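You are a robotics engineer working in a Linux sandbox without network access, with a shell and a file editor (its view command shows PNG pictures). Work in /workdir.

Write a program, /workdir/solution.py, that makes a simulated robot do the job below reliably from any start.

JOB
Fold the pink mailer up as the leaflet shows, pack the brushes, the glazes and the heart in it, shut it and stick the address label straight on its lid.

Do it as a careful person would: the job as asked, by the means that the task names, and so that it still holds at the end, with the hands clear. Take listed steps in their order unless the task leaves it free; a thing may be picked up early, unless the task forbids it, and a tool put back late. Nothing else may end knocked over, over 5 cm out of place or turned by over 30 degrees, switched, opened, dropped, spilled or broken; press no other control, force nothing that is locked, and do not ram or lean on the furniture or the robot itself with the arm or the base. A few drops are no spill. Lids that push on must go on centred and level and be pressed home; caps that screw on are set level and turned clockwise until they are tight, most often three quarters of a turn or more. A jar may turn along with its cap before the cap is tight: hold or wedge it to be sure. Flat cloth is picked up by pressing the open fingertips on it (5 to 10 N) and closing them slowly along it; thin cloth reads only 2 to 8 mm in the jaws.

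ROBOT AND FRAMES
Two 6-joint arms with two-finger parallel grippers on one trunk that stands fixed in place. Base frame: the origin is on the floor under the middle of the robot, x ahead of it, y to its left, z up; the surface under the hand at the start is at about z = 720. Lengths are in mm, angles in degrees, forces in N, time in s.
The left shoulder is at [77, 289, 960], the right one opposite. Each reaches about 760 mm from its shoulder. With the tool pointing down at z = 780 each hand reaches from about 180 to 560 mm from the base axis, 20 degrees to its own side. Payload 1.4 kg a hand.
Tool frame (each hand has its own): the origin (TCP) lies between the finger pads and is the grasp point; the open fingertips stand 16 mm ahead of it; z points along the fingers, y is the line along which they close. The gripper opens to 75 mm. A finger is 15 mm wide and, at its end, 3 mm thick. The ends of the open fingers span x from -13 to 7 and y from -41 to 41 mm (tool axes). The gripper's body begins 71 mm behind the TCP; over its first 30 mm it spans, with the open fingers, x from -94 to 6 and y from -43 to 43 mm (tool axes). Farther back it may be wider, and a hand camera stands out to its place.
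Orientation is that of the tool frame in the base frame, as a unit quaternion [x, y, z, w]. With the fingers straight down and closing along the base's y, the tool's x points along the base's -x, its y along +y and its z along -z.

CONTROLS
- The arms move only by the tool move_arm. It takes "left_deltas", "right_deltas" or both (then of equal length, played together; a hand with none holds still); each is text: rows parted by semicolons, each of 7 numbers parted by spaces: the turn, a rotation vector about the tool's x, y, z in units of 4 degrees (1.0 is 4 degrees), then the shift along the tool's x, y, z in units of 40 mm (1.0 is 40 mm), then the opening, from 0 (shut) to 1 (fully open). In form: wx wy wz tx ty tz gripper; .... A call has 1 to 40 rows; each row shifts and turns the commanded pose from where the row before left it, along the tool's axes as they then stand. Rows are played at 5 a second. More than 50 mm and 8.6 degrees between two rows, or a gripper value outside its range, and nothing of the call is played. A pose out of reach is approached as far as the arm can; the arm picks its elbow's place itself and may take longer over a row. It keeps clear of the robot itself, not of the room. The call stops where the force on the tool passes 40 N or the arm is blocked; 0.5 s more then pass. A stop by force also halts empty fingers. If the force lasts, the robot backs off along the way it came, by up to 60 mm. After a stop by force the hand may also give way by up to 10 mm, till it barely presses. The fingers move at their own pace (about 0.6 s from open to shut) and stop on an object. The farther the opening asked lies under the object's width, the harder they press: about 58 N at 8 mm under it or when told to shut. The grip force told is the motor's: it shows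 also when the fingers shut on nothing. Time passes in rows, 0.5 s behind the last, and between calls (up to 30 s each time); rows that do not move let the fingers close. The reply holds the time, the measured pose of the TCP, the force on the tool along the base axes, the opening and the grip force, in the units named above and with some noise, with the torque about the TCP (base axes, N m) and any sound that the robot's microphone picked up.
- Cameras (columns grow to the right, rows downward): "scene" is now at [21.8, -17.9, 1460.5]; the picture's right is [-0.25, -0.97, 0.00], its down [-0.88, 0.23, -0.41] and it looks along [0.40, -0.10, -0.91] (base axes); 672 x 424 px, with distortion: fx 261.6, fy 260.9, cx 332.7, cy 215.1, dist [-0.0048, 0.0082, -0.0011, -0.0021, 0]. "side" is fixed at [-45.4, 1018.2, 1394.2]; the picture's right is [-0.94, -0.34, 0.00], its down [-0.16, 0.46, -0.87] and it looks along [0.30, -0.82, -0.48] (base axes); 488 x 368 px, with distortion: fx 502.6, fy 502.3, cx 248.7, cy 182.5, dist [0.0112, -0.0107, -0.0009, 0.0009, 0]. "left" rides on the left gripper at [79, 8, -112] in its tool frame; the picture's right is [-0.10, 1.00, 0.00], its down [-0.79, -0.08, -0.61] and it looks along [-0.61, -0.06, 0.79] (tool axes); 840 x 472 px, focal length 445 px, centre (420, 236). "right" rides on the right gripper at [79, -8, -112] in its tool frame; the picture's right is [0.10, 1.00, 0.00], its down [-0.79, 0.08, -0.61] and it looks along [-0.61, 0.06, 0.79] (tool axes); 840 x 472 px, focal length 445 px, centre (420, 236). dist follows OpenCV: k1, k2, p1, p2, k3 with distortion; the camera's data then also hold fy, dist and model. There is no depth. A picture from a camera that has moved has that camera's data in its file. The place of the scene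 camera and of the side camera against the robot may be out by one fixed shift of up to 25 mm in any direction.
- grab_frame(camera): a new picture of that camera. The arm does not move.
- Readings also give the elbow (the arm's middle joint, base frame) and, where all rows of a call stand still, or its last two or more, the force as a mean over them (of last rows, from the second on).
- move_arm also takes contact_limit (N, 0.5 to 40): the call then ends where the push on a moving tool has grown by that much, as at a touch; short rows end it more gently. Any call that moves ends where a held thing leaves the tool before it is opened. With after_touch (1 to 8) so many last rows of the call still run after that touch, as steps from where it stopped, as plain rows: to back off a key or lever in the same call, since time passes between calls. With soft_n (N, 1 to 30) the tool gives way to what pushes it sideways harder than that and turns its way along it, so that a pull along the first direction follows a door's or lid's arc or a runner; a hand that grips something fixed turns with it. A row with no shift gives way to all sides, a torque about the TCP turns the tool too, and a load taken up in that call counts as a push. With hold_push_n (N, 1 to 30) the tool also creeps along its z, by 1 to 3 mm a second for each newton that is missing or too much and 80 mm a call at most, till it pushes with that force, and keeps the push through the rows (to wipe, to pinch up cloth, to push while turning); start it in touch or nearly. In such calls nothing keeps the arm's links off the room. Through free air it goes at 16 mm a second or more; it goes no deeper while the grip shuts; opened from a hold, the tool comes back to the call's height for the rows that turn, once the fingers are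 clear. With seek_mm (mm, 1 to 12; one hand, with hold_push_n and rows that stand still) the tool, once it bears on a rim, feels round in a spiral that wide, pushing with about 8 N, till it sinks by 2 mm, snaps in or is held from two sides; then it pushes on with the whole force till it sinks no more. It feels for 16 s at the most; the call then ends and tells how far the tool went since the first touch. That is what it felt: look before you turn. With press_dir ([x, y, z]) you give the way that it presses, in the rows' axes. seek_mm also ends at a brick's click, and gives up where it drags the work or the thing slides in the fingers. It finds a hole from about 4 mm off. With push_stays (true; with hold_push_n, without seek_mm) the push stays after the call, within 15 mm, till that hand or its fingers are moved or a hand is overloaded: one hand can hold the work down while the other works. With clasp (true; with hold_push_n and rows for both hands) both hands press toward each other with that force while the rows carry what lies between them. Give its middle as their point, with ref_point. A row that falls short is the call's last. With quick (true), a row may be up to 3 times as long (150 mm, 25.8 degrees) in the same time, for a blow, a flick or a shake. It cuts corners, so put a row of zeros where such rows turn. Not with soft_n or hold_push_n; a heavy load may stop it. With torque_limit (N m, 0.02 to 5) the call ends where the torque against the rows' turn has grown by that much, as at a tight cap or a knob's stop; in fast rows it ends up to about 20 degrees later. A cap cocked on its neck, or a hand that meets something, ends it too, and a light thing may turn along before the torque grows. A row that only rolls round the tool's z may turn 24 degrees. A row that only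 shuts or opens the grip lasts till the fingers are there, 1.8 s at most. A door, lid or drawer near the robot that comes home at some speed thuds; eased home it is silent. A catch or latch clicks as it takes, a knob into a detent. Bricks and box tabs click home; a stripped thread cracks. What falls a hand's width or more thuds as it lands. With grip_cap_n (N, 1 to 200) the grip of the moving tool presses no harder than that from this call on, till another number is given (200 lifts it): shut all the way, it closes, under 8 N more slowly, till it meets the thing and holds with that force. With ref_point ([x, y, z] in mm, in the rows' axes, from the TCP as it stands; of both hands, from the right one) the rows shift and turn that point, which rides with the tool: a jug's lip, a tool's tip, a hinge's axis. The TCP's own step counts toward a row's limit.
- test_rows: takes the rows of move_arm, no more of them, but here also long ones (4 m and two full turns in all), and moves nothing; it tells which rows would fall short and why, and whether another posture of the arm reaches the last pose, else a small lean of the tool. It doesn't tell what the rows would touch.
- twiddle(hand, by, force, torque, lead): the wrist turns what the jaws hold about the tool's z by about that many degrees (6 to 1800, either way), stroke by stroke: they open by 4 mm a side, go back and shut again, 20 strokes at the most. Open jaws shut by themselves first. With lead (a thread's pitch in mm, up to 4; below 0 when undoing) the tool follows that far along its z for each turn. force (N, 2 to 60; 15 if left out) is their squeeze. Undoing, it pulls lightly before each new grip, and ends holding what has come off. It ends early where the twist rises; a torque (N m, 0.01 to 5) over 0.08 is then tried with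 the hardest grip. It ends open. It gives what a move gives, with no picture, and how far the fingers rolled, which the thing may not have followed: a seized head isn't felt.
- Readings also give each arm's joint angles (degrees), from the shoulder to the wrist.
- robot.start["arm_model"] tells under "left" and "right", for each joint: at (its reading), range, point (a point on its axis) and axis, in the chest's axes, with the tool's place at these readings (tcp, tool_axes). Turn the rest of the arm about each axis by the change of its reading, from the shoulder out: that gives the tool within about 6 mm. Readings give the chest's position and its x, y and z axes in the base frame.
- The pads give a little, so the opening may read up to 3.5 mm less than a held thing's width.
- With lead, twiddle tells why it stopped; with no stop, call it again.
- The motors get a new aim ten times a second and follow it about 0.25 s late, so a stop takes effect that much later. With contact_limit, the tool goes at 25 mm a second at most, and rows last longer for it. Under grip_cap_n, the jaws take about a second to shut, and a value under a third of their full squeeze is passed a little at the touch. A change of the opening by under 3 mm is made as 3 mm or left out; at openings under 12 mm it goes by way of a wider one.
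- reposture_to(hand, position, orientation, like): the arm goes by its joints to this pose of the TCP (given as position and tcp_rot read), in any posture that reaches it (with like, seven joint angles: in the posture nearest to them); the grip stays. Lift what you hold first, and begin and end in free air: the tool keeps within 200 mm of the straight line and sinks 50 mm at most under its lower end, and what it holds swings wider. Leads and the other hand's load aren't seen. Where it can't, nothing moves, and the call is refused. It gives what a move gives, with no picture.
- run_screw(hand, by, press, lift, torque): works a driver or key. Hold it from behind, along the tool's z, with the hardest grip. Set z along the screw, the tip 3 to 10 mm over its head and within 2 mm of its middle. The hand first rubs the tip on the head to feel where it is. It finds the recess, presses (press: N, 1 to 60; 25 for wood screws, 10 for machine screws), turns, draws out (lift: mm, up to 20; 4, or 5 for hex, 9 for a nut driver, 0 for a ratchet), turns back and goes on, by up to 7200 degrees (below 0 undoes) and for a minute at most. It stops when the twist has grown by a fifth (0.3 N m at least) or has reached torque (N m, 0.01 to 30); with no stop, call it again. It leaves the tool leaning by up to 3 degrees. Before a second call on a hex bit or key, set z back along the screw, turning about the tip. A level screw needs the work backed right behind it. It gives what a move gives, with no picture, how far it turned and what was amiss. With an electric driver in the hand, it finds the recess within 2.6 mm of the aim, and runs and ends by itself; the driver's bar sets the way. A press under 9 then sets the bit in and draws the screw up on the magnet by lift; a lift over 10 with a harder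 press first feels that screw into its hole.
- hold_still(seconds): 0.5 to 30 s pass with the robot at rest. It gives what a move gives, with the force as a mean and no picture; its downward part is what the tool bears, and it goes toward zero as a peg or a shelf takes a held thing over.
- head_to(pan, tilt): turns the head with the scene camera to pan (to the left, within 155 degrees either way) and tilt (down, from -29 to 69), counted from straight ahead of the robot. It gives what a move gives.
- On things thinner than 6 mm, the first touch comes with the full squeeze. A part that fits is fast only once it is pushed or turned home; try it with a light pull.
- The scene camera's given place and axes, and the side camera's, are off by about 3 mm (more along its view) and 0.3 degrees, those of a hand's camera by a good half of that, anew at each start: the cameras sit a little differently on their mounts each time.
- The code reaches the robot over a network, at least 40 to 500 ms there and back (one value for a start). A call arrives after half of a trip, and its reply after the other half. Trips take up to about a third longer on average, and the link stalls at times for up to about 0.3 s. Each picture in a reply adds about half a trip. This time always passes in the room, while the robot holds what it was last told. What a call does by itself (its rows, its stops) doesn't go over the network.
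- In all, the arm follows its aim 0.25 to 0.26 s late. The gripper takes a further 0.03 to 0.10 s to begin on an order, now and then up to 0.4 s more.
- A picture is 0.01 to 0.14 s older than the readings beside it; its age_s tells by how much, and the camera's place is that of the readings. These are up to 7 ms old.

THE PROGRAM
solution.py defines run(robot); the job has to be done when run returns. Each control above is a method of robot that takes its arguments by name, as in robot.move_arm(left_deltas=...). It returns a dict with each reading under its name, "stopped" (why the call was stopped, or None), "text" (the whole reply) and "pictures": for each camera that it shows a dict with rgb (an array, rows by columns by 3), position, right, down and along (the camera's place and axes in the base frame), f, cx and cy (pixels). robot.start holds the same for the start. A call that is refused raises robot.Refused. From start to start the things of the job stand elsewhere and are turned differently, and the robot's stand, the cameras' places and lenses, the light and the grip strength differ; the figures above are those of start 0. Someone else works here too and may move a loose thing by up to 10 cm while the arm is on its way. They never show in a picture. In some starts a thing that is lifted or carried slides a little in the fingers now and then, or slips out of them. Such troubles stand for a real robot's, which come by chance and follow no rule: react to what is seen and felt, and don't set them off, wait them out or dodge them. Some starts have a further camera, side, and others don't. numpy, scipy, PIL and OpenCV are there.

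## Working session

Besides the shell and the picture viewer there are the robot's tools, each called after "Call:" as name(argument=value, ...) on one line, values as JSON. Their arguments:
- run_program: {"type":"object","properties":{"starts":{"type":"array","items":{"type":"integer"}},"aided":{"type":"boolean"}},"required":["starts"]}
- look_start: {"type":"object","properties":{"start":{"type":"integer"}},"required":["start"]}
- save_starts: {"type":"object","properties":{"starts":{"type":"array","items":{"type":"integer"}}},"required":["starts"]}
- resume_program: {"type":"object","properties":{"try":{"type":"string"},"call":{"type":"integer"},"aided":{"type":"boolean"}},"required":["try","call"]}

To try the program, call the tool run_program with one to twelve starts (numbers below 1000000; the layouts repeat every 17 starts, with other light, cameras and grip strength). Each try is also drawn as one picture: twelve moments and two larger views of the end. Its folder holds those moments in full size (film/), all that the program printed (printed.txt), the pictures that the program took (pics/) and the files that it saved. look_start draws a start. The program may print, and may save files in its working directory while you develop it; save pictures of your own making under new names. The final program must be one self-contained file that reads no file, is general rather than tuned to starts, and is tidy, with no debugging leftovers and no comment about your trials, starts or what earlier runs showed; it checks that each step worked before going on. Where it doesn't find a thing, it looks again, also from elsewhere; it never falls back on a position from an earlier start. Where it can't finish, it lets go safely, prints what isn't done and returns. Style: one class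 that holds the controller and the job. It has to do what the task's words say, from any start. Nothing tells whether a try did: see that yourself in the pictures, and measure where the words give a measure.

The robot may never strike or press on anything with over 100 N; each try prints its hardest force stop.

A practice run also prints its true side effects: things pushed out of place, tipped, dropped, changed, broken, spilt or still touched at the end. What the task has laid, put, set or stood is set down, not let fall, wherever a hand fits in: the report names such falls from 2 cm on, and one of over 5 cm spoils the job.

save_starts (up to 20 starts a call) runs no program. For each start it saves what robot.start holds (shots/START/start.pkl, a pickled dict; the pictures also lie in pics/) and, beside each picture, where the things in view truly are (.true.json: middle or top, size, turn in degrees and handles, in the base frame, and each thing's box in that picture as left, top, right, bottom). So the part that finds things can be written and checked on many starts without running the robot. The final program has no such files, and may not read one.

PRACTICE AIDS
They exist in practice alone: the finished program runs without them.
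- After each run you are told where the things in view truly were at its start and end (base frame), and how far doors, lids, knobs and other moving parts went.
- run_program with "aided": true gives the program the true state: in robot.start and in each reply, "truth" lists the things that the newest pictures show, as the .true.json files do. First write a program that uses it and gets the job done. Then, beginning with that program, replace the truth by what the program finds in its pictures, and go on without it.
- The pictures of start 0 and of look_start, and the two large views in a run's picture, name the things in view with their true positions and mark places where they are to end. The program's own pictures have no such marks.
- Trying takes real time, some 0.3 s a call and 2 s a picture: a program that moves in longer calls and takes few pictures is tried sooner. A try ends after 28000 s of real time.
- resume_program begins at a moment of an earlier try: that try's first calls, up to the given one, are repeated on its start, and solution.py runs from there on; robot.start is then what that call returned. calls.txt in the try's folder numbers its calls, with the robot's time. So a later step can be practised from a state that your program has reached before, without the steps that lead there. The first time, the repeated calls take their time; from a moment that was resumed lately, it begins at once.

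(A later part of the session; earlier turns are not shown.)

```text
truly, at the start (base frame, mm): pink mailer middle [389.0, -146.0, 721.0], turned -160.0 degrees; brushes middle [417.0, 277.0, 738.0], turned -109.0 degrees; pink mailer inside top [391.0, -150.0, 723.0], turned -160.0 degrees; glazes middle [345.0, 299.0, 739.0], turned -104.0 degrees; heart middle [267.0, 301.0, 738.0], turned -113.0 degrees; address label middle [388.0, -496.0, 795.0], turned -112.0 degrees; pink mailer right front ear middle [245.0, -104.0, 721.0], turned to -0.0 degrees (shut 90.0, open 0.0); pink mailer front wall middle [358.0, -61.0, 721.0], turned to 0.0 degrees (shut 90.0, open 0.0); pink mailer right outer wall middle [267.0, -190.0, 721.0], turned to -0.0 degrees (shut 90.0, open 0.0); pink mailer right wall top middle [234.0, -202.0, 721.0], turned to -0.0 degrees (shut 90.0, open 0.0); pink mailer right inner wall middle [202.0, -214.0, 721.0], turned to -0.0 degrees (shut 90.0, open 0.0); pink mailer right back ear middle [306.0, -271.0, 721.0], turned to 0.0 degrees (shut 90.0, open 0.0); pink mailer back wall middle [420.0, -231.0, 721.0], turned to -0.0 degrees (shut 90.0, open 0.0); goods board middle [345.0, 299.0, 725.0], turned -107.0 degrees; pink mailer left front ear middle [473.0, -21.0, 721.0], turned to -0.0 degrees (shut 90.0, open 0.0); pink mailer left outer wall middle [511.0, -101.0, 721.0], turned to -0.0 degrees (shut 90.0, open 0.0)
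truly, at the end (base frame, mm): pink mailer middle [416.0, -40.0, 721.0], turned -92.0 degrees; brushes middle [459.0, -41.0, 731.0], turned 88.0 degrees; pink mailer inside top [420.0, -40.0, 723.0], turned -92.0 degrees; glazes middle [431.0, -38.0, 732.0], turned 88.0 degrees; address label middle [418.0, -65.0, 784.0], turned -91.0 degrees; label feeder middle [430.0, -512.0, 757.0], turned -112.0 degrees; goods board middle [345.0, 299.0, 725.0], turned -107.0 degrees; pink mailer right wall top middle [412.0, -135.0, 784.0], turned to 90.8 degrees (shut 90.0, open 0.0); pink mailer right front ear middle [379.0, -134.0, 752.0], turned to 89.5 degrees (shut 90.0, open 0.0); pink mailer right outer wall middle [412.0, -138.0, 753.0], turned to 89.6 degrees (shut 90.0, open 0.0); pink mailer right inner wall middle [412.0, -131.0, 753.0], turned to 88.5 degrees (shut 90.0, open 0.0); pink mailer right lid wing middle [413.0, -126.0, 759.0], turned to 93.2 degrees (shut 90.0, open 0.0); pink mailer right back ear middle [444.0, -136.0, 751.0], turned to 89.6 degrees (shut 90.0, open 0.0)
truly, parts that move: pink mailer right front ear turns from 90 (shut) to 0 (open) degrees: -0 at the start, -2.5 to 160.9 on the way, 89.5 at the end; pink mailer front wall turns from 90 (shut) to 0 (open) degrees: 0 at the start, 0 to 136.4 on the way, 89.2 at the end; pink mailer right outer wall turns from 90 (shut) to 0 (open) degrees: -0 at the start, -1.2 to 90.5 on the way, 89.6 at the end; pink mailer right wall top turns from 90 (shut) to 0 (open) degrees: -0 at the start, -0.2 to 95.8 on the way, 90.8 at the end; pink mailer right inner wall turns from 90 (shut) to 0 (open) degrees: -0 at the start, -0 to 109.9 on the way, 88.5 at the end; pink mailer right back ear turns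 from 90 (shut) to 0 (open) degrees: 0 at the start, 0 to 172 on the way, 89.6 at the end; pink mailer back wall turns from 90 (shut) to 0 (open) degrees: -0 at the start, -0.1 to 91.2 on the way, 91.1 at the end; pink mailer left front ear turns from 90 (shut) to 0 (open) degrees: -0 at the start, -2.5 to 161.6 on the way, 89.5 at the end
Trying again: an arm was stopped: stopped in row 1 (right hand): the force on the tool passed its limit at 40 N (the readings are from after the stop); the commanded pose is now the measured one.
The mailer is folded, packed, shut and labelled.

start 228: the program ran to its end; ended at 1772 s after 710 calls; force stops 1, the hardest at 40 N; side effects: none; picture: runs/104_start228/film.png
truly, at the start (base frame, mm): pink mailer middle [335.0, -12.0, 721.0], turned -84.0 degrees; brushes middle [452.0, 503.0, 738.0], turned 25.0 degrees; pink mailer inside top [339.0, -11.0, 723.0], turned -84.0 degrees; glazes middle [486.0, 436.0, 739.0], turned 30.0 degrees; heart middle [538.0, 377.0, 738.0], turned 21.0 degrees; address label middle [422.0, -347.0, 795.0], turned -89.0 degrees; pink mailer front wall middle [245.0, -21.0, 721.0], turned to 0.0 degrees (shut 90.0, open 0.0); pink mailer right front ear middle [259.0, -141.0, 721.0], turned to -0.0 degrees (shut 90.0, open 0.0); pink mailer right outer wall middle [349.0, -141.0, 721.0], turned to -0.0 degrees (shut 90.0, open 0.0); pink mailer left front ear middle [234.0, 100.0, 721.0], turned to -0.0 degrees (shut 90.0, open 0.0); pink mailer back wall middle [425.0, -2.0, 721.0], turned to -0.0 degrees (shut 90.0, open 0.0); pink mailer left outer wall middle [322.0, 118.0, 721.0], turned to -0.0 degrees (shut 90.0, open 0.0); pink mailer right wall top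 middle [352.0, -176.0, 721.0], turned to 0.0 degrees (shut 90.0, open 0.0); pink mailer right back ear middle [436.0, -123.0, 721.0], turned to -0.0 degrees (shut 90.0, open 0.0); pink mailer left wall top middle [318.0, 152.0, 721.0], turned to 0.0 degrees (shut 90.0, open 0.0); pink mailer right inner wall middle [356.0, -210.0, 721.0], turned to 0.0 degrees (shut 90.0, open 0.0)
truly, at the end (base frame, mm): pink mailer middle [422.0, -33.0, 721.0], turned -91.0 degrees; brushes middle [465.0, -28.0, 731.0], turned -91.0 degrees; pink mailer inside top [426.0, -33.0, 723.0], turned -91.0 degrees; glazes middle [438.0, -32.0, 732.0], turned -91.0 degrees; heart middle [401.0, -32.0, 731.0], turned 87.0 degrees; address label middle [428.0, -60.0, 784.0], turned -91.0 degrees; label feeder middle [468.0, -346.0, 757.0], turned -89.0 degrees; goods board middle [486.0, 436.0, 725.0], turned 27.0 degrees; pink mailer right wall top middle [420.0, -129.0, 785.0], turned to 89.0 degrees (shut 90.0, open 0.0); pink mailer right front ear middle [387.0, -128.0, 752.0], turned to 89.5 degrees (shut 90.0, open 0.0); pink mailer right outer wall middle [420.0, -132.0, 753.0], turned to 89.6 degrees (shut 90.0, open 0.0); pink mailer right inner wall middle [420.0, -125.0, 754.0], turned to 90.4 degrees (shut 90.0, open 0.0); pink mailer right lid wing middle [421.0, -119.0, 759.0], turned to 92.4 degrees (shut 90.0, open 0.0); pink mailer right back ear middle [452.0, -129.0, 751.0], turned to 89.6 degrees (shut 90.0, open 0.0)
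truly, parts that move: pink mailer front wall turns from 90 (shut) to 0 (open) degrees: 0 at the start, 0 to 138.4 on the way, 89.2 at the end; pink mailer right front ear turns from 90 (shut) to 0 (open) degrees: -0 at the start, -5.3 to 160.2 on the way, 89.5 at the end; pink mailer right outer wall turns from 90 (shut) to 0 (open) degrees: -0 at the start, -0 to 90.4 on the way, 89.6 at the end; pink mailer left front ear turns from 90 (shut) to 0 (open) degrees: -0 at the start, -5.3 to 161.5 on the way, 89.5 at the end; pink mailer back wall turns from 90 (shut) to 0 (open) degrees: -0 at the start, -0.1 to 91.2 on the way, 91.2 at the end; pink mailer left outer wall turns from 90 (shut) to 0 (open) degrees: -0 at the start, -0.3 to 92 on the way, 89.6 at the end; pink mailer right wall top turns from 90 (shut) to 0 (open) degrees: 0 at the start, -0.3 to 98.2 on the way, 89 at the end; pink mailer right back ear turns from 90 (shut) to 0 (open) degrees: -0 at the start, -0 to 172 on the way, 89.6 at the end
The mailer is folded, packed, shut and labelled.

start 229: the program ran to its end; ended at 1636 s after 710 calls; force stops 0; side effects: none; picture: runs/104_start229/film.png
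truly, at the start (base frame, mm): pink mailer middle [375.0, -1.0, 721.0], turned -76.0 degrees; brushes middle [533.0, 399.0, 738.0], turned -58.0 degrees; pink mailer inside top [379.0, 0.0, 723.0], turned -76.0 degrees; glazes middle [471.0, 357.0, 739.0], turned -53.0 degrees; heart middle [419.0, 298.0, 738.0], turned -62.0 degrees; address label middle [413.0, -312.0, 795.0], turned -116.0 degrees; pink mailer front wall middle [288.0, -23.0, 721.0], turned to 0.0 degrees (shut 90.0, open 0.0); pink mailer right front ear middle [319.0, -140.0, 721.0], turned to -0.0 degrees (shut 90.0, open 0.0); pink mailer left front ear middle [259.0, 94.0, 721.0], turned to -0.0 degrees (shut 90.0, open 0.0); pink mailer right outer wall middle [408.0, -127.0, 721.0], turned to -0.0 degrees (shut 90.0, open 0.0); pink mailer left outer wall middle [343.0, 125.0, 721.0], turned to -0.0 degrees (shut 90.0, open 0.0); pink mailer right wall top middle [416.0, -161.0, 721.0], turned to -0.0 degrees (shut 90.0, open 0.0); pink mailer back wall middle [463.0, 22.0, 721.0], turned to -0.0 degrees (shut 90.0, open 0.0); pink mailer left wall top middle [334.0, 159.0, 721.0], turned to -0.0 degrees (shut 90.0, open 0.0); pink mailer right inner wall middle [425.0, -194.0, 721.0], turned to 0.0 degrees (shut 90.0, open 0.0); pink mailer left inner wall middle [326.0, 192.0, 721.0], turned to 0.0 degrees (shut 90.0, open 0.0)
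truly, at the end (base frame, mm): pink mailer middle [414.0, -16.0, 721.0], turned -90.0 degrees; brushes middle [457.0, -13.0, 731.0], turned -90.0 degrees; pink mailer inside top [418.0, -16.0, 723.0], turned -90.0 degrees; glazes middle [430.0, -13.0, 732.0], turned -90.0 degrees; heart middle [392.0, -16.0, 731.0], turned -90.0 degrees; address label middle [417.0, -39.0, 784.0], turned -90.0 degrees; label feeder middle [453.0, -332.0, 757.0], turned -116.0 degrees; goods board middle [471.0, 357.0, 725.0], turned -56.0 degrees; pink mailer right wall top middle [414.0, -111.0, 784.0], turned to 92.0 degrees (shut 90.0, open 0.0); pink mailer right front ear middle [380.0, -111.0, 752.0], turned to 89.5 degrees (shut 90.0, open 0.0); pink mailer right outer wall middle [414.0, -114.0, 753.0], turned to 89.6 degrees (shut 90.0, open 0.0); pink mailer right inner wall middle [414.0, -107.0, 753.0], turned to 87.4 degrees (shut 90.0, open 0.0); pink mailer right lid wing middle [414.0, -102.0, 759.0], turned to 92.9 degrees (shut 90.0, open 0.0)
truly, parts that move: pink mailer front wall turns from 90 (shut) to 0 (open) degrees: 0 at the start, 0 to 138.6 on the way, 89.2 at the end; pink mailer right front ear turns from 90 (shut) to 0 (open) degrees: -0 at the start, -5.7 to 160 on the way, 89.5 at the end; pink mailer left front ear turns from 90 (shut) to 0 (open) degrees: -0 at the start, -5.7 to 162 on the way, 89.5 at the end; pink mailer right outer wall turns from 90 (shut) to 0 (open) degrees: -0 at the start, -0.1 to 90.5 on the way, 89.6 at the end; pink mailer left outer wall turns from 90 (shut) to 0 (open) degrees: -0 at the start, -0.5 to 92.1 on the way, 89.6 at the end; pink mailer right wall top turns from 90 (shut) to 0 (open) degrees: -0 at the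 start, -0 to 98.2 on the way, 92 at the end; pink mailer back wall turns from 90 (shut) to 0 (open) degrees: -0 at the start, -0.1 to 91.2 on the way, 91.2 at the end; pink mailer left wall top turns from 90 (shut) to 0 (open) degrees: -0 at the start, -4.5 to 90.8 on the way, 90.6 at the end
The mailer is folded, packed, shut and labelled.

start 230: the program ran to its end; ended at 1628 s after 705 calls; force stops 0; side effects: none; picture: runs/104_start230/film.png
truly, at the start (base frame, mm): pink mailer middle [439.0, -50.0, 721.0], turned -110.0 degrees; brushes middle [415.0, 414.0, 738.0], turned 68.0 degrees; pink mailer inside top [443.0, -51.0, 723.0], turned -110.0 degrees; glazes middle [486.0, 389.0, 739.0], turned 73.0 degrees; heart middle [564.0, 382.0, 738.0], turned 64.0 degrees; address label middle [475.0, -467.0, 795.0], turned -83.0 degrees; label feeder middle [519.0, -461.0, 757.0], turned -83.0 degrees; pink mailer left front ear middle [397.0, 95.0, 721.0], turned to -0.0 degrees (shut 90.0, open 0.0); pink mailer right inner wall middle [371.0, -237.0, 721.0], turned to 0.0 degrees (shut 90.0, open 0.0); pink mailer front wall middle [355.0, -19.0, 721.0], turned to 0.0 degrees (shut 90.0, open 0.0); pink mailer left outer wall middle [484.0, 72.0, 721.0], turned to -0.0 degrees (shut 90.0, open 0.0); pink mailer left wall top middle [496.0, 105.0, 721.0], turned to -0.0 degrees (shut 90.0, open 0.0); pink mailer left inner wall middle [508.0, 137.0, 721.0], turned to 0.0 degrees (shut 90.0, open 0.0); pink mailer right wall top middle [383.0, -205.0, 721.0], turned to -0.0 degrees (shut 90.0, open 0.0); pink mailer right back ear middle [481.0, -194.0, 721.0], turned to 0.0 degrees (shut 90.0, open 0.0); pink mailer right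 outer wall middle [395.0, -172.0, 721.0], turned to -0.0 degrees (shut 90.0, open 0.0)
truly, at the end (base frame, mm): pink mailer middle [421.0, -3.0, 721.0], turned -94.0 degrees; brushes middle [464.0, -11.0, 731.0], turned -93.0 degrees; pink mailer inside top [425.0, -4.0, 723.0], turned -94.0 degrees; glazes middle [437.0, -5.0, 732.0], turned -93.0 degrees; heart middle [399.0, -3.0, 731.0], turned 88.0 degrees; address label middle [421.0, -28.0, 784.0], turned -93.0 degrees; label feeder middle [519.0, -461.0, 757.0], turned -83.0 degrees; goods board middle [486.0, 389.0, 725.0], turned 70.0 degrees; pink mailer right wall top middle [415.0, -98.0, 784.0], turned to 90.4 degrees (shut 90.0, open 0.0); pink mailer left wall top middle [427.0, 92.0, 785.0], turned to 87.5 degrees (shut 90.0, open 0.0); pink mailer right front ear middle [382.0, -96.0, 752.0], turned to 89.9 degrees (shut 90.0, open 0.0)
truly, parts that move: pink mailer left front ear turns from 90 (shut) to 0 (open) degrees: -0 at the start, -5.2 to 161.1 on the way, 89.5 at the end; pink mailer right inner wall turns from 90 (shut) to 0 (open) degrees: 0 at the start, 0 to 101.2 on the way, 88.9 at the end; pink mailer front wall turns from 90 (shut) to 0 (open) degrees: 0 at the start, 0 to 138.3 on the way, 89.2 at the end; pink mailer left outer wall turns from 90 (shut) to 0 (open) degrees: -0 at the start, -0.2 to 92.1 on the way, 89.6 at the end; pink mailer left wall top turns from 90 (shut) to 0 (open) degrees: -0 at the start, -3.4 to 88 on the way, 87.5 at the end; pink mailer left inner wall turns from 90 (shut) to 0 (open) degrees: 0 at the start, 0 to 111.3 on the way, 91.8 at the end; pink mailer right wall top turns from 90 (shut) to 0 (open) degrees: -0 at the start, -0 to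 98.4 on the way, 90.4 at the end; pink mailer right back ear turns from 90 (shut) to 0 (open) degrees: 0 at the start, 0 to 172 on the way, 90 at the end
The mailer is folded, packed, shut and labelled.

start 231: the program ran to its end; ended at 1944 s after 712 calls; force stops 1, the hardest at 40 N; side effects: none; picture: runs/104_start231/film.png
truly, at the start (base frame, mm): pink mailer middle [324.0, -223.0, 721.0], turned -97.0 degrees; brushes middle [441.0, 305.0, 738.0], turned -53.0 degrees; pink mailer inside top [328.0, -224.0, 723.0], turned -97.0 degrees; glazes middle [383.0, 258.0, 739.0], turned -48.0 degrees; heart middle [337.0, 194.0, 738.0], turned -57.0 degrees; address label middle [380.0, -516.0, 795.0], turned -86.0 degrees; pink mailer left inner wall middle [349.0, -26.0, 721.0], turned to 0.0 degrees (shut 90.0, open 0.0); pink mailer left wall top middle [345.0, -60.0, 721.0], turned to -0.0 degrees (shut 90.0, open 0.0); pink mailer left front ear middle [251.0, -92.0, 721.0], turned to -0.0 degrees (shut 90.0, open 0.0); pink mailer left outer wall middle [340.0, -94.0, 721.0], turned to -0.0 degrees (shut 90.0, open 0.0); pink mailer front wall middle [235.0, -212.0, 721.0], turned to 0.0 degrees (shut 90.0, open 0.0); goods board middle [383.0, 258.0, 725.0], turned -51.0 degrees; pink mailer back wall middle [414.0, -235.0, 721.0], turned to -0.0 degrees (shut 90.0, open 0.0); pink mailer left back ear middle [428.0, -114.0, 721.0], turned to 0.0 degrees (shut 90.0, open 0.0); pink mailer right front ear middle [221.0, -333.0, 721.0], turned to -0.0 degrees (shut 90.0, open 0.0); pink mailer right outer wall middle [308.0, -352.0, 721.0], turned to -0.0 degrees (shut 90.0, open 0.0)
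truly, at the end (base frame, mm): pink mailer middle [416.0, -38.0, 721.0], turned -88.0 degrees; brushes middle [459.0, -35.0, 731.0], turned -88.0 degrees; pink mailer inside top [420.0, -37.0, 723.0], turned -88.0 degrees; glazes middle [432.0, -36.0, 732.0], turned -88.0 degrees; heart middle [395.0, -43.0, 731.0], turned -88.0 degrees; address label middle [419.0, -61.0, 784.0], turned -89.0 degrees; label feeder middle [425.0, -513.0, 757.0], turned -86.0 degrees; goods board middle [383.0, 258.0, 725.0], turned -51.0 degrees; pink mailer right wall top middle [419.0, -133.0, 785.0], turned to 88.6 degrees (shut 90.0, open 0.0); pink mailer right front ear middle [386.0, -134.0, 752.0], turned to 89.5 degrees (shut 90.0, open 0.0); pink mailer right outer wall middle [419.0, -136.0, 753.0], turned to 89.6 degrees (shut 90.0, open 0.0); pink mailer right inner wall middle [419.0, -129.0, 754.0], turned to 90.7 degrees (shut 90.0, open 0.0); pink mailer right lid wing middle [419.0, -124.0, 759.0], turned to 91.8 degrees (shut 90.0, open 0.0); order tray middle [680.0, 680.0, 915.0], turned -90.0 degrees; pink mailer right back ear middle [451.0, -132.0, 751.0], turned to 89.6 degrees (shut 90.0, open 0.0)
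truly, parts that move: pink mailer left inner wall turns from 90 (shut) to 0 (open) degrees: 0 at the start, 0 to 110.9 on the way, 87.3 at the end; pink mailer left wall top turns from 90 (shut) to 0 (open) degrees: -0 at the start, -5.2 to 92.4 on the way, 92 at the end; pink mailer left front ear turns from 90 (shut) to 0 (open) degrees: -0 at the start, -4.1 to 161.5 on the way, 89.5 at the end; pink mailer left outer wall turns from 90 (shut) to 0 (open) degrees: -0 at the start, -0.1 to 91.9 on the way, 89.6 at the end; pink mailer front wall turns from 90 (shut) to 0 (open) degrees: 0 at the start, 0 to 137.6 on the way, 89.2 at the end; pink mailer back wall turns from 90 (shut) to 0 (open) degrees: -0 at the start, -0 to 91.2 on the way, 91.2 at the end; pink mailer left back ear turns from 90 (shut) to 0 (open) degrees: 0 at the start, 0 to 172 on the way, 89.5 at the end; pink mailer right front ear turns from 90 (shut) to 0 (open) degrees: -0 at the start, -4.1 to 161.2 on the way, 89.5 at the end
The mailer is folded, packed, shut and labelled.

start 232: the program ran to its end; ended at 1942 s after 715 calls; force stops 0; side effects: none; picture: runs/104_start232/film.png
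truly, at the start (base frame, mm): pink mailer middle [311.0, 16.0, 721.0], turned -79.0 degrees; brushes middle [416.0, 433.0, 738.0], turned 9.0 degrees; pink mailer inside top [315.0, 17.0, 723.0], turned -79.0 degrees; glazes middle [430.0, 360.0, 739.0], turned 14.0 degrees; heart middle [465.0, 289.0, 738.0], turned 5.0 degrees; address label middle [334.0, -399.0, 795.0], turned -104.0 degrees; pink mailer front wall middle [222.0, -1.0, 721.0], turned to 0.0 degrees (shut 90.0, open 0.0); pink mailer right front ear middle [245.0, -119.0, 721.0], turned to -0.0 degrees (shut 90.0, open 0.0); pink mailer right outer wall middle [335.0, -112.0, 721.0], turned to -0.0 degrees (shut 90.0, open 0.0); pink mailer back wall middle [400.0, 33.0, 721.0], turned to -0.0 degrees (shut 90.0, open 0.0); pink mailer left front ear middle [201.0, 119.0, 721.0], turned to -0.0 degrees (shut 90.0, open 0.0); pink mailer left outer wall middle [287.0, 144.0, 721.0], turned to -0.0 degrees (shut 90.0, open 0.0); pink mailer left inner wall middle [274.0, 212.0, 721.0], turned to 0.0 degrees (shut 90.0, open 0.0); pink mailer right wall top middle [341.0, -146.0, 721.0], turned to -0.0 degrees (shut 90.0, open 0.0); pink mailer left wall top middle [281.0, 178.0, 721.0], turned to -0.0 degrees (shut 90.0, open 0.0); pink mailer right back ear middle [421.0, -87.0, 721.0], turned to 0.0 degrees (shut 90.0, open 0.0)
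truly, at the end (base frame, mm): pink mailer middle [413.0, -27.0, 721.0], turned -89.0 degrees; brushes middle [456.0, -26.0, 731.0], turned -89.0 degrees; pink mailer inside top [417.0, -27.0, 723.0], turned -89.0 degrees; glazes middle [429.0, -27.0, 732.0], turned -89.0 degrees; heart middle [390.0, -28.0, 731.0], turned -90.0 degrees; address label middle [418.0, -49.0, 784.0], turned -89.0 degrees; label feeder middle [377.0, -410.0, 757.0], turned -104.0 degrees; goods board middle [430.0, 360.0, 725.0], turned 11.0 degrees; pink mailer right wall top middle [414.0, -122.0, 785.0], turned to 90.2 degrees (shut 90.0, open 0.0); pink mailer right front ear middle [380.0, -122.0, 752.0], turned to 89.5 degrees (shut 90.0, open 0.0); pink mailer right outer wall middle [414.0, -125.0, 753.0], turned to 89.6 degrees (shut 90.0, open 0.0); pink mailer right inner wall middle [414.0, -118.0, 753.0], turned to 89.1 degrees (shut 90.0, open 0.0); pink mailer right lid wing middle [414.0, -113.0, 759.0], turned to 91.5 degrees (shut 90.0, open 0.0)
truly, parts that move: pink mailer front wall turns from 90 (shut) to 0 (open) degrees: 0 at the start, 0 to 138.9 on the way, 89.2 at the end; pink mailer right front ear turns from 90 (shut) to 0 (open) degrees: -0 at the start, -6.3 to 161.4 on the way, 89.5 at the end; pink mailer right outer wall turns from 90 (shut) to 0 (open) degrees: -0 at the start, -0.1 to 91.4 on the way, 89.6 at the end; pink mailer back wall turns from 90 (shut) to 0 (open) degrees: -0 at the start, -0.2 to 91.2 on the way, 91.2 at the end; pink mailer left front ear turns from 90 (shut) to 0 (open) degrees: -0 at the start, -6.3 to 159.2 on the way, 89.5 at the end; pink mailer left outer wall turns from 90 (shut) to 0 (open) degrees: -0 at the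 start, -0.1 to 90.5 on the way, 89.6 at the end; pink mailer left inner wall turns from 90 (shut) to 0 (open) degrees: 0 at the start, 0 to 103.5 on the way, 87.3 at the end; pink mailer right wall top turns from 90 (shut) to 0 (open) degrees: -0 at the start, -4.5 to 90.5 on the way, 90.2 at the end
The mailer is folded, packed, shut and labelled.
```

View /workdir/runs/104_start227/film.png

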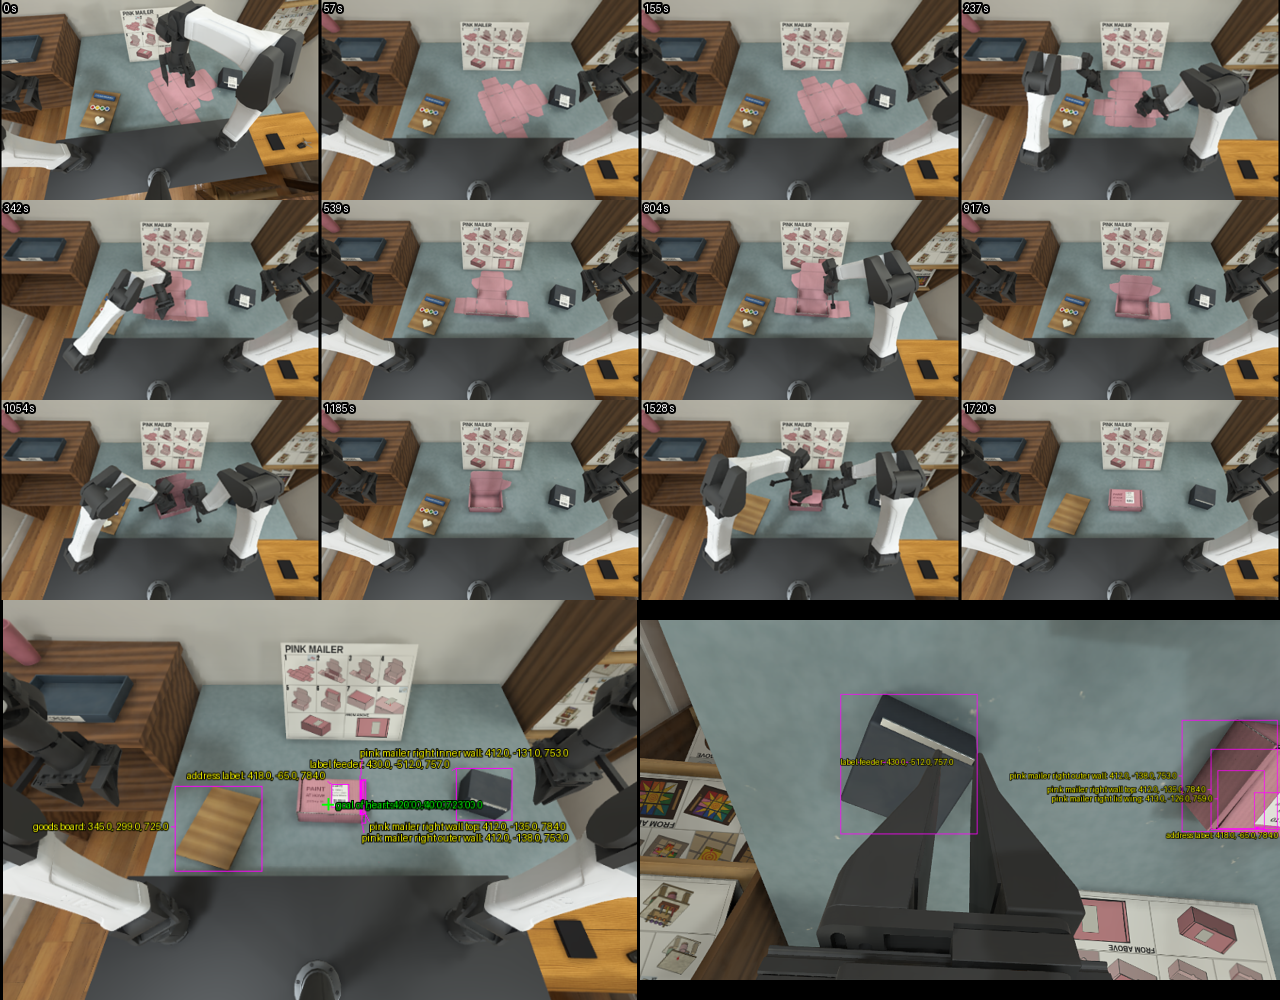

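```bash
cd /workdir; ls runs/104_start227 runs/104_start227/film; ls runs/104_start227/pics | grep png | tail -40 | tr '\n' ' '; df -h . | tail -1
```

```text
runs/104_start227:
calls.txt
film
film.png
pics
printed.txt
solution.py

runs/104_start227/film:
00_0s.png
01_57s.png
02_155s.png
03_237s.png
04_342s.png
05_539s.png
06_804s.png
07_917s.png
08_1054s.png
09_1185s.png
10_1528s.png
11_1720s.png
338_right.png 347_scene.png 349_left.png 359_scene.png 396_scene.png 398_left.png 409_scene.png 411_right.png 423_scene.png 477_scene.png 480_left.png 493_scene.png 495_left.png 521_scene.png 523_right.png 550_scene.png 552_left.png 576_scene.png 578_left.png 588_left.png 598_left.png 600_left.png 609_left.png 611_left.png 622_left.png 633_left.png 635_left.png 645_left.png 647_left.png 666_left.png 676_left.png 686_left.png 689_left.png 738_left.png 741_right.png 753_right.png 755_right.png 757_left.png 778_left.png 804_left.png /dev/vda        252G  4.8G   77G   6% /
```

```bash
cd /workdir; cat > dev/sheet.py <<'E'
import sys,glob,os,cv2,numpy as np
runs=sorted(glob.glob('runs/%s_*'%sys.argv[1]))
A,B=[],[]
for r in runs:
    ps=sorted(glob.glob(r+'/pics/*.png'),key=lambda p:int(os.path.basename(p).split('_')[0]))
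    n=[int(os.path.basename(p).split('_')[0]) for p in ps]
    k=max(i for i in range(len(n)-1) if n[i+1]-n[i]>=40)
    for L,p in ((A,ps[k-1]),(B,ps[-1])):
        im=cv2.resize(cv2.imread(p),(480,270),interpolation=cv2.INTER_AREA)
        cv2.putText(im,r[-3:]+' '+os.path.basename(p)[:-4],(5,20),0,0.6,(0,255,255),2); L.append(im)
for L,f in ((A,'/tmp/a.png'),(B,'/tmp/b.png')):
    while len(L)%3: L.append(L[0]*0)
    cv2.imwrite(f,np.vstack([np.hstack(L[i:i+3]) for i in range(0,len(L),3)]))
E
python3 dev/sheet.py 104
```

```text
(no output)
```

View /tmp/a.png

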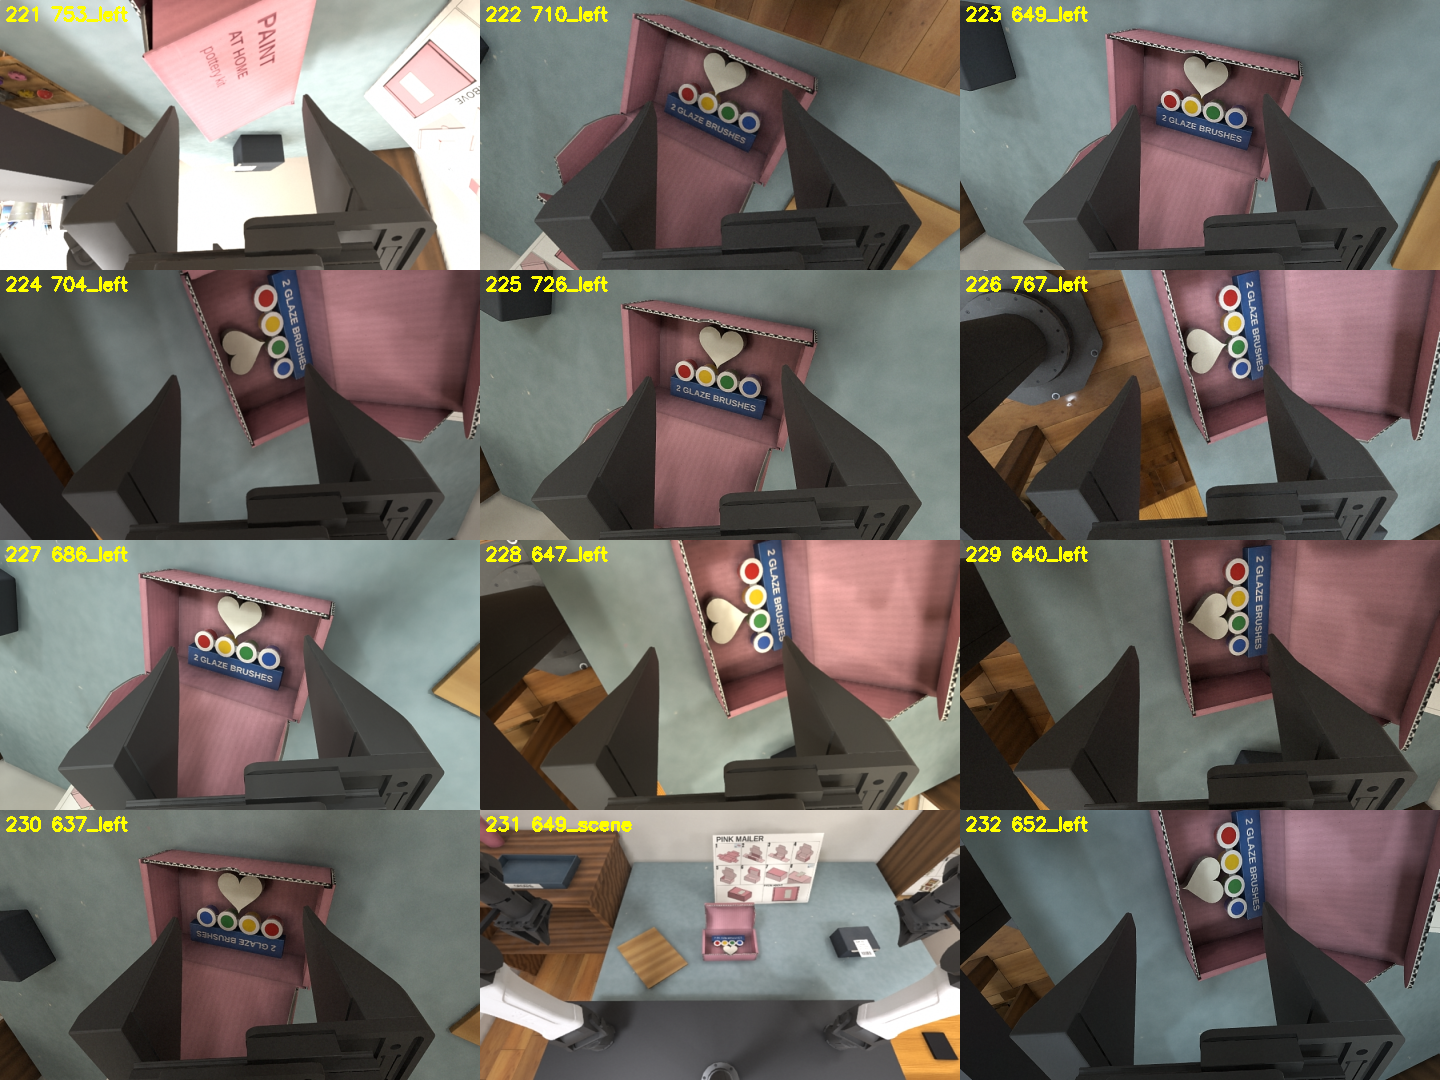

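View /tmp/b.png

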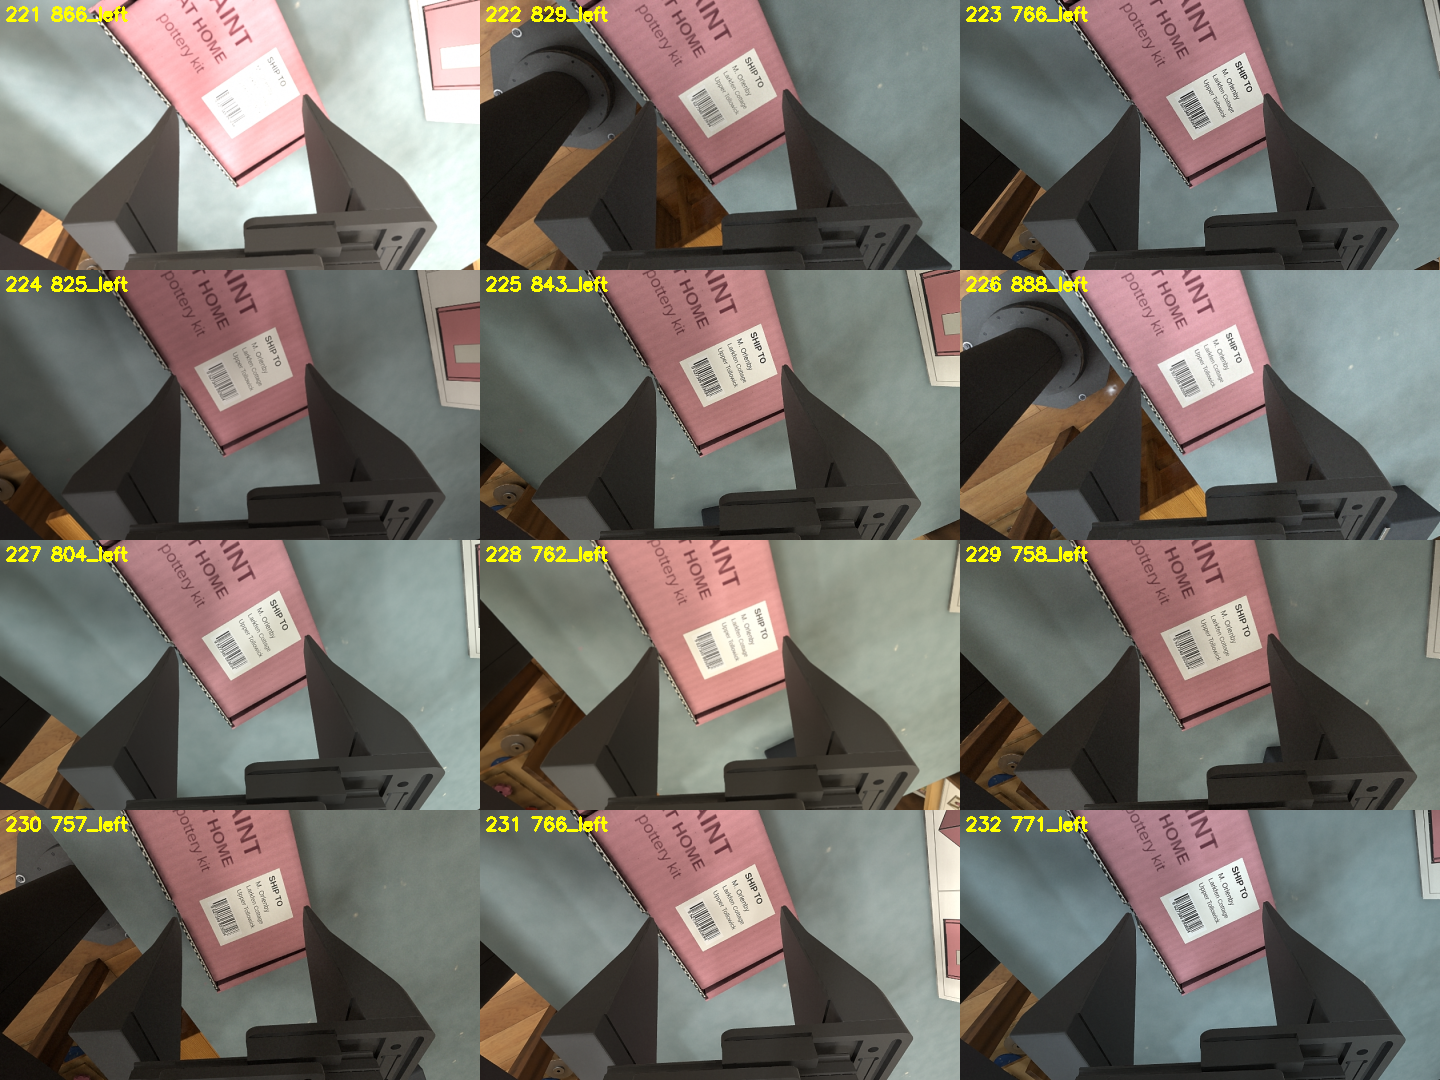

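```bash
cd /workdir; cmp solution.py dev/final_v3.py && echo same
```

```text
same
```

Call:
run_program(starts=[233,234,235,236,237,5001,70012,123456,314159,900001,777777,424242])

```text
start 233: the program ran to its end; ended at 1851 s after 790 calls; force stops 0; side effects: none; picture: runs/105_start233/film.png
truly, at the start (base frame, mm): pink mailer middle [342.0, -87.0, 721.0], turned -106.0 degrees; brushes middle [288.0, 249.0, 738.0], turned 88.0 degrees; pink mailer inside top [346.0, -88.0, 723.0], turned -106.0 degrees; glazes middle [363.0, 249.0, 739.0], turned 93.0 degrees; heart middle [439.0, 269.0, 738.0], turned 84.0 degrees; address label middle [373.0, -533.0, 795.0], turned -91.0 degrees; pink mailer front wall middle [256.0, -61.0, 721.0], turned to 0.0 degrees (shut 90.0, open 0.0); pink mailer right outer wall middle [306.0, -211.0, 721.0], turned to -0.0 degrees (shut 90.0, open 0.0); pink mailer right front ear middle [223.0, -178.0, 721.0], turned to -0.0 degrees (shut 90.0, open 0.0); pink mailer right wall top middle [296.0, -245.0, 721.0], turned to 0.0 degrees (shut 90.0, open 0.0); pink mailer back wall middle [429.0, -112.0, 721.0], turned to -0.0 degrees (shut 90.0, open 0.0); pink mailer right back ear middle [394.0, -228.0, 721.0], turned to 0.0 degrees (shut 90.0, open 0.0); pink mailer right inner wall middle [286.0, -278.0, 721.0], turned to 0.0 degrees (shut 90.0, open 0.0); pink mailer left outer wall middle [379.0, 38.0, 721.0], turned to -0.0 degrees (shut 90.0, open 0.0); pink mailer left front ear middle [291.0, 55.0, 721.0], turned to -0.0 degrees (shut 90.0, open 0.0); goods board middle [363.0, 249.0, 725.0], turned 90.0 degrees
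truly, at the end (base frame, mm): pink mailer middle [416.0, -23.0, 721.0], turned -89.0 degrees; brushes middle [459.0, -21.0, 731.0], turned -89.0 degrees; pink mailer inside top [420.0, -23.0, 723.0], turned -89.0 degrees; glazes middle [431.0, -22.0, 732.0], turned -89.0 degrees; heart middle [394.0, -27.0, 731.0], turned 90.0 degrees; address label middle [419.0, -45.0, 784.0], turned -89.0 degrees; label feeder middle [418.0, -534.0, 757.0], turned -91.0 degrees; goods board middle [363.0, 249.0, 725.0], turned 90.0 degrees; pink mailer right wall top middle [417.0, -118.0, 784.0], turned to 94.1 degrees (shut 90.0, open 0.0); pink mailer right front ear middle [384.0, -119.0, 752.0], turned to 89.5 degrees (shut 90.0, open 0.0); pink mailer right outer wall middle [417.0, -122.0, 753.0], turned to 89.6 degrees (shut 90.0, open 0.0)
truly, parts that move: pink mailer front wall turns from 90 (shut) to 0 (open) degrees: 0 at the start, 0 to 137.7 on the way, 89.3 at the end; pink mailer right outer wall turns from 90 (shut) to 0 (open) degrees: -0 at the start, -0 to 90.5 on the way, 89.6 at the end; pink mailer right front ear turns from 90 (shut) to 0 (open) degrees: -0 at the start, -4.4 to 161.7 on the way, 89.5 at the end; pink mailer right wall top turns from 90 (shut) to 0 (open) degrees: 0 at the start, -0.2 to 94.6 on the way, 94.1 at the end; pink mailer back wall turns from 90 (shut) to 0 (open) degrees: -0 at the start, -0.2 to 91.2 on the way, 91.1 at the end; pink mailer right back ear turns from 90 (shut) to 0 (open) degrees: 0 at the start, 0 to 172 on the way, 89.6 at the end; pink mailer right inner wall turns from 90 (shut) to 0 (open) degrees: 0 at the start, -0.1 to 105.2 on the way, 85.2 at the end; pink mailer left outer wall turns from 90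 (shut) to 0 (open) degrees: -0 at the start, -0.1 to 91.9 on the way, 89.6 at the end
Trying again: the front does not come off the table.
The mailer is folded, packed, shut and labelled.

start 234: the program ran to its end; ended at 1704 s after 731 calls; force stops 0; side effects: none; picture: runs/105_start234/film.png
truly, at the start (base frame, mm): pink mailer middle [331.0, -160.0, 721.0], turned -80.0 degrees; brushes middle [413.0, 155.0, 738.0], turned -143.0 degrees; pink mailer inside top [335.0, -160.0, 723.0], turned -80.0 degrees; glazes middle [366.0, 213.0, 739.0], turned -138.0 degrees; heart middle [303.0, 260.0, 738.0], turned -147.0 degrees; address label middle [354.0, -551.0, 795.0], turned -90.0 degrees; pink mailer right outer wall middle [354.0, -288.0, 721.0], turned to -0.0 degrees (shut 90.0, open 0.0); pink mailer front wall middle [242.0, -176.0, 721.0], turned to 0.0 degrees (shut 90.0, open 0.0); pink mailer back wall middle [420.0, -144.0, 721.0], turned to -0.0 degrees (shut 90.0, open 0.0); pink mailer right front ear middle [264.0, -295.0, 721.0], turned to -0.0 degrees (shut 90.0, open 0.0); pink mailer right wall top middle [360.0, -323.0, 721.0], turned to -0.0 degrees (shut 90.0, open 0.0); pink mailer left inner wall middle [296.0, 36.0, 721.0], turned to 0.0 degrees (shut 90.0, open 0.0); pink mailer right back ear middle [440.0, -264.0, 721.0], turned to 0.0 degrees (shut 90.0, open 0.0); pink mailer left wall top middle [302.0, 2.0, 721.0], turned to -0.0 degrees (shut 90.0, open 0.0); pink mailer right inner wall middle [366.0, -356.0, 721.0], turned to 0.0 degrees (shut 90.0, open 0.0); pink mailer left outer wall middle [308.0, -32.0, 721.0], turned to -0.0 degrees (shut 90.0, open 0.0)
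truly, at the end (base frame, mm): pink mailer middle [418.0, -63.0, 721.0], turned -87.0 degrees; brushes middle [461.0, -58.0, 731.0], turned 93.0 degrees; pink mailer inside top [422.0, -63.0, 723.0], turned -87.0 degrees; glazes middle [434.0, -59.0, 732.0], turned 93.0 degrees; heart middle [397.0, -65.0, 731.0], turned -87.0 degrees; address label middle [423.0, -86.0, 784.0], turned -87.0 degrees; label feeder middle [399.0, -551.0, 757.0], turned -90.0 degrees; goods board middle [366.0, 213.0, 725.0], turned -141.0 degrees; pink mailer right wall top middle [423.0, -158.0, 784.0], turned to 91.8 degrees (shut 90.0, open 0.0); pink mailer right front ear middle [390.0, -159.0, 752.0], turned to 89.7 degrees (shut 90.0, open 0.0); pink mailer right outer wall middle [423.0, -161.0, 753.0], turned to 89.6 degrees (shut 90.0, open 0.0); pink mailer right inner wall middle [423.0, -154.0, 753.0], turned to 87.5 degrees (shut 90.0, open 0.0); pink mailer right lid wing middle [423.0, -149.0, 759.0], turned to 91.1 degrees (shut 90.0, open 0.0); pink mailer right back ear middle [455.0, -156.0, 751.0], turned to 89.7 degrees (shut 90.0, open 0.0); order tray middle [680.0, 680.0, 915.0], turned -90.0 degrees
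truly, parts that move: pink mailer right outer wall turns from 90 (shut) to 0 (open) degrees: -0 at the start, -0.1 to 90.4 on the way, 89.6 at the end; pink mailer front wall turns from 90 (shut) to 0 (open) degrees: 0 at the start, 0 to 138.3 on the way, 89.2 at the end; pink mailer back wall turns from 90 (shut) to 0 (open) degrees: -0 at the start, -0.1 to 91.2 on the way, 91.1 at the end; pink mailer right front ear turns from 90 (shut) to 0 (open) degrees: -0 at the start, -5.1 to 159.7 on the way, 89.7 at the end; pink mailer right wall top turns from 90 (shut) to 0 (open) degrees: -0 at the start, -0.6 to 98.3 on the way, 91.8 at the end; pink mailer left inner wall turns from 90 (shut) to 0 (open) degrees: 0 at the start, 0 to 111.6 on the way, 89.5 at the end; pink mailer right back ear turns from 90 (shut) to 0 (open) degrees: 0 at the start, 0 to 172 on the way, 89.7 at the end; pink mailer left wall top turns from 90 (shut) to 0 (open) degrees: -0 at the start, -4.9 to 90.2 on the way, 89.9 at the end
Trying again: an arm was stopped: stopped in row 2 (right hand): the arm was blocked (arm near the robot's body); the commanded pose is now the measured one.
The mailer is folded, packed, shut and labelled.

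start 235: the program ran to its end; ended at 1631 s after 714 calls; force stops 0; side effects: none; picture: runs/105_start235/film.png
truly, at the start (base frame, mm): pink mailer middle [369.0, -155.0, 721.0], turned -112.0 degrees; brushes middle [449.0, 214.0, 738.0], turned -159.0 degrees; pink mailer inside top [372.0, -157.0, 723.0], turned -112.0 degrees; glazes middle [420.0, 283.0, 739.0], turned -154.0 degrees; heart middle [373.0, 345.0, 738.0], turned -163.0 degrees; address label middle [439.0, -459.0, 795.0], turned -124.0 degrees; pink mailer front wall middle [285.0, -122.0, 721.0], turned to 0.0 degrees (shut 90.0, open 0.0); pink mailer right front ear middle [241.0, -235.0, 721.0], turned to -0.0 degrees (shut 90.0, open 0.0); pink mailer left front ear middle [330.0, -10.0, 721.0], turned to -0.0 degrees (shut 90.0, open 0.0); pink mailer right outer wall middle [321.0, -276.0, 721.0], turned to -0.0 degrees (shut 90.0, open 0.0); pink mailer left outer wall middle [417.0, -34.0, 721.0], turned to -0.0 degrees (shut 90.0, open 0.0); pink mailer back wall middle [453.0, -189.0, 721.0], turned to -0.0 degrees (shut 90.0, open 0.0); pink mailer right wall top middle [308.0, -308.0, 721.0], turned to -0.0 degrees (shut 90.0, open 0.0); pink mailer left wall top middle [429.0, -2.0, 721.0], turned to -0.0 degrees (shut 90.0, open 0.0); goods board middle [420.0, 283.0, 725.0], turned -157.0 degrees; pink mailer right back ear middle [407.0, -301.0, 721.0], turned to 0.0 degrees (shut 90.0, open 0.0)
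truly, at the end (base frame, mm): pink mailer middle [412.0, -22.0, 721.0], turned -92.0 degrees; brushes middle [455.0, -24.0, 731.0], turned 88.0 degrees; pink mailer inside top [416.0, -22.0, 723.0], turned -92.0 degrees; glazes middle [428.0, -21.0, 732.0], turned 89.0 degrees; heart middle [390.0, -24.0, 731.0], turned -91.0 degrees; address label middle [414.0, -46.0, 784.0], turned -92.0 degrees; label feeder middle [476.0, -485.0, 757.0], turned -125.0 degrees; goods board middle [420.0, 283.0, 725.0], turned -157.0 degrees; pink mailer right wall top middle [409.0, -117.0, 784.0], turned to 91.5 degrees (shut 90.0, open 0.0); pink mailer right front ear middle [376.0, -116.0, 752.0], turned to 89.8 degrees (shut 90.0, open 0.0); pink mailer right outer wall middle [409.0, -121.0, 753.0], turned to 89.6 degrees (shut 90.0, open 0.0); pink mailer right inner wall middle [410.0, -114.0, 753.0], turned to 87.9 degrees (shut 90.0, open 0.0); pink mailer right lid wing middle [410.0, -108.0, 759.0], turned to 93.5 degrees (shut 90.0, open 0.0); pink mailer right back ear middle [442.0, -118.0, 751.0], turned to 90.0 degrees (shut 90.0, open 0.0)
truly, parts that move: pink mailer front wall turns from 90 (shut) to 0 (open) degrees: 0 at the start, 0 to 138.1 on the way, 89.2 at the end; pink mailer right front ear turns from 90 (shut) to 0 (open) degrees: -0 at the start, -4.9 to 161.5 on the way, 89.8 at the end; pink mailer left front ear turns from 90 (shut) to 0 (open) degrees: -0 at the start, -4.9 to 158.7 on the way, 89.5 at the end; pink mailer right outer wall turns from 90 (shut) to 0 (open) degrees: -0 at the start, -0 to 90.4 on the way, 89.6 at the end; pink mailer left outer wall turns from 90 (shut) to 0 (open) degrees: -0 at the start, -0.8 to 92 on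 the way, 89.6 at the end; pink mailer back wall turns from 90 (shut) to 0 (open) degrees: -0 at the start, -0 to 91.2 on the way, 91.2 at the end; pink mailer right wall top turns from 90 (shut) to 0 (open) degrees: -0 at the start, -0.2 to 98.2 on the way, 91.5 at the end; pink mailer left wall top turns from 90 (shut) to 0 (open) degrees: -0 at the start, -4.3 to 90.5 on the way, 90.2 at the end
Trying again: the left arm was stopped on its way.
The mailer is folded, packed, shut and labelled.

start 236: the program ran to its end; ended at 1768 s after 757 calls; force stops 1, the hardest at 40 N; side effects: none; picture: runs/105_start236/film.png
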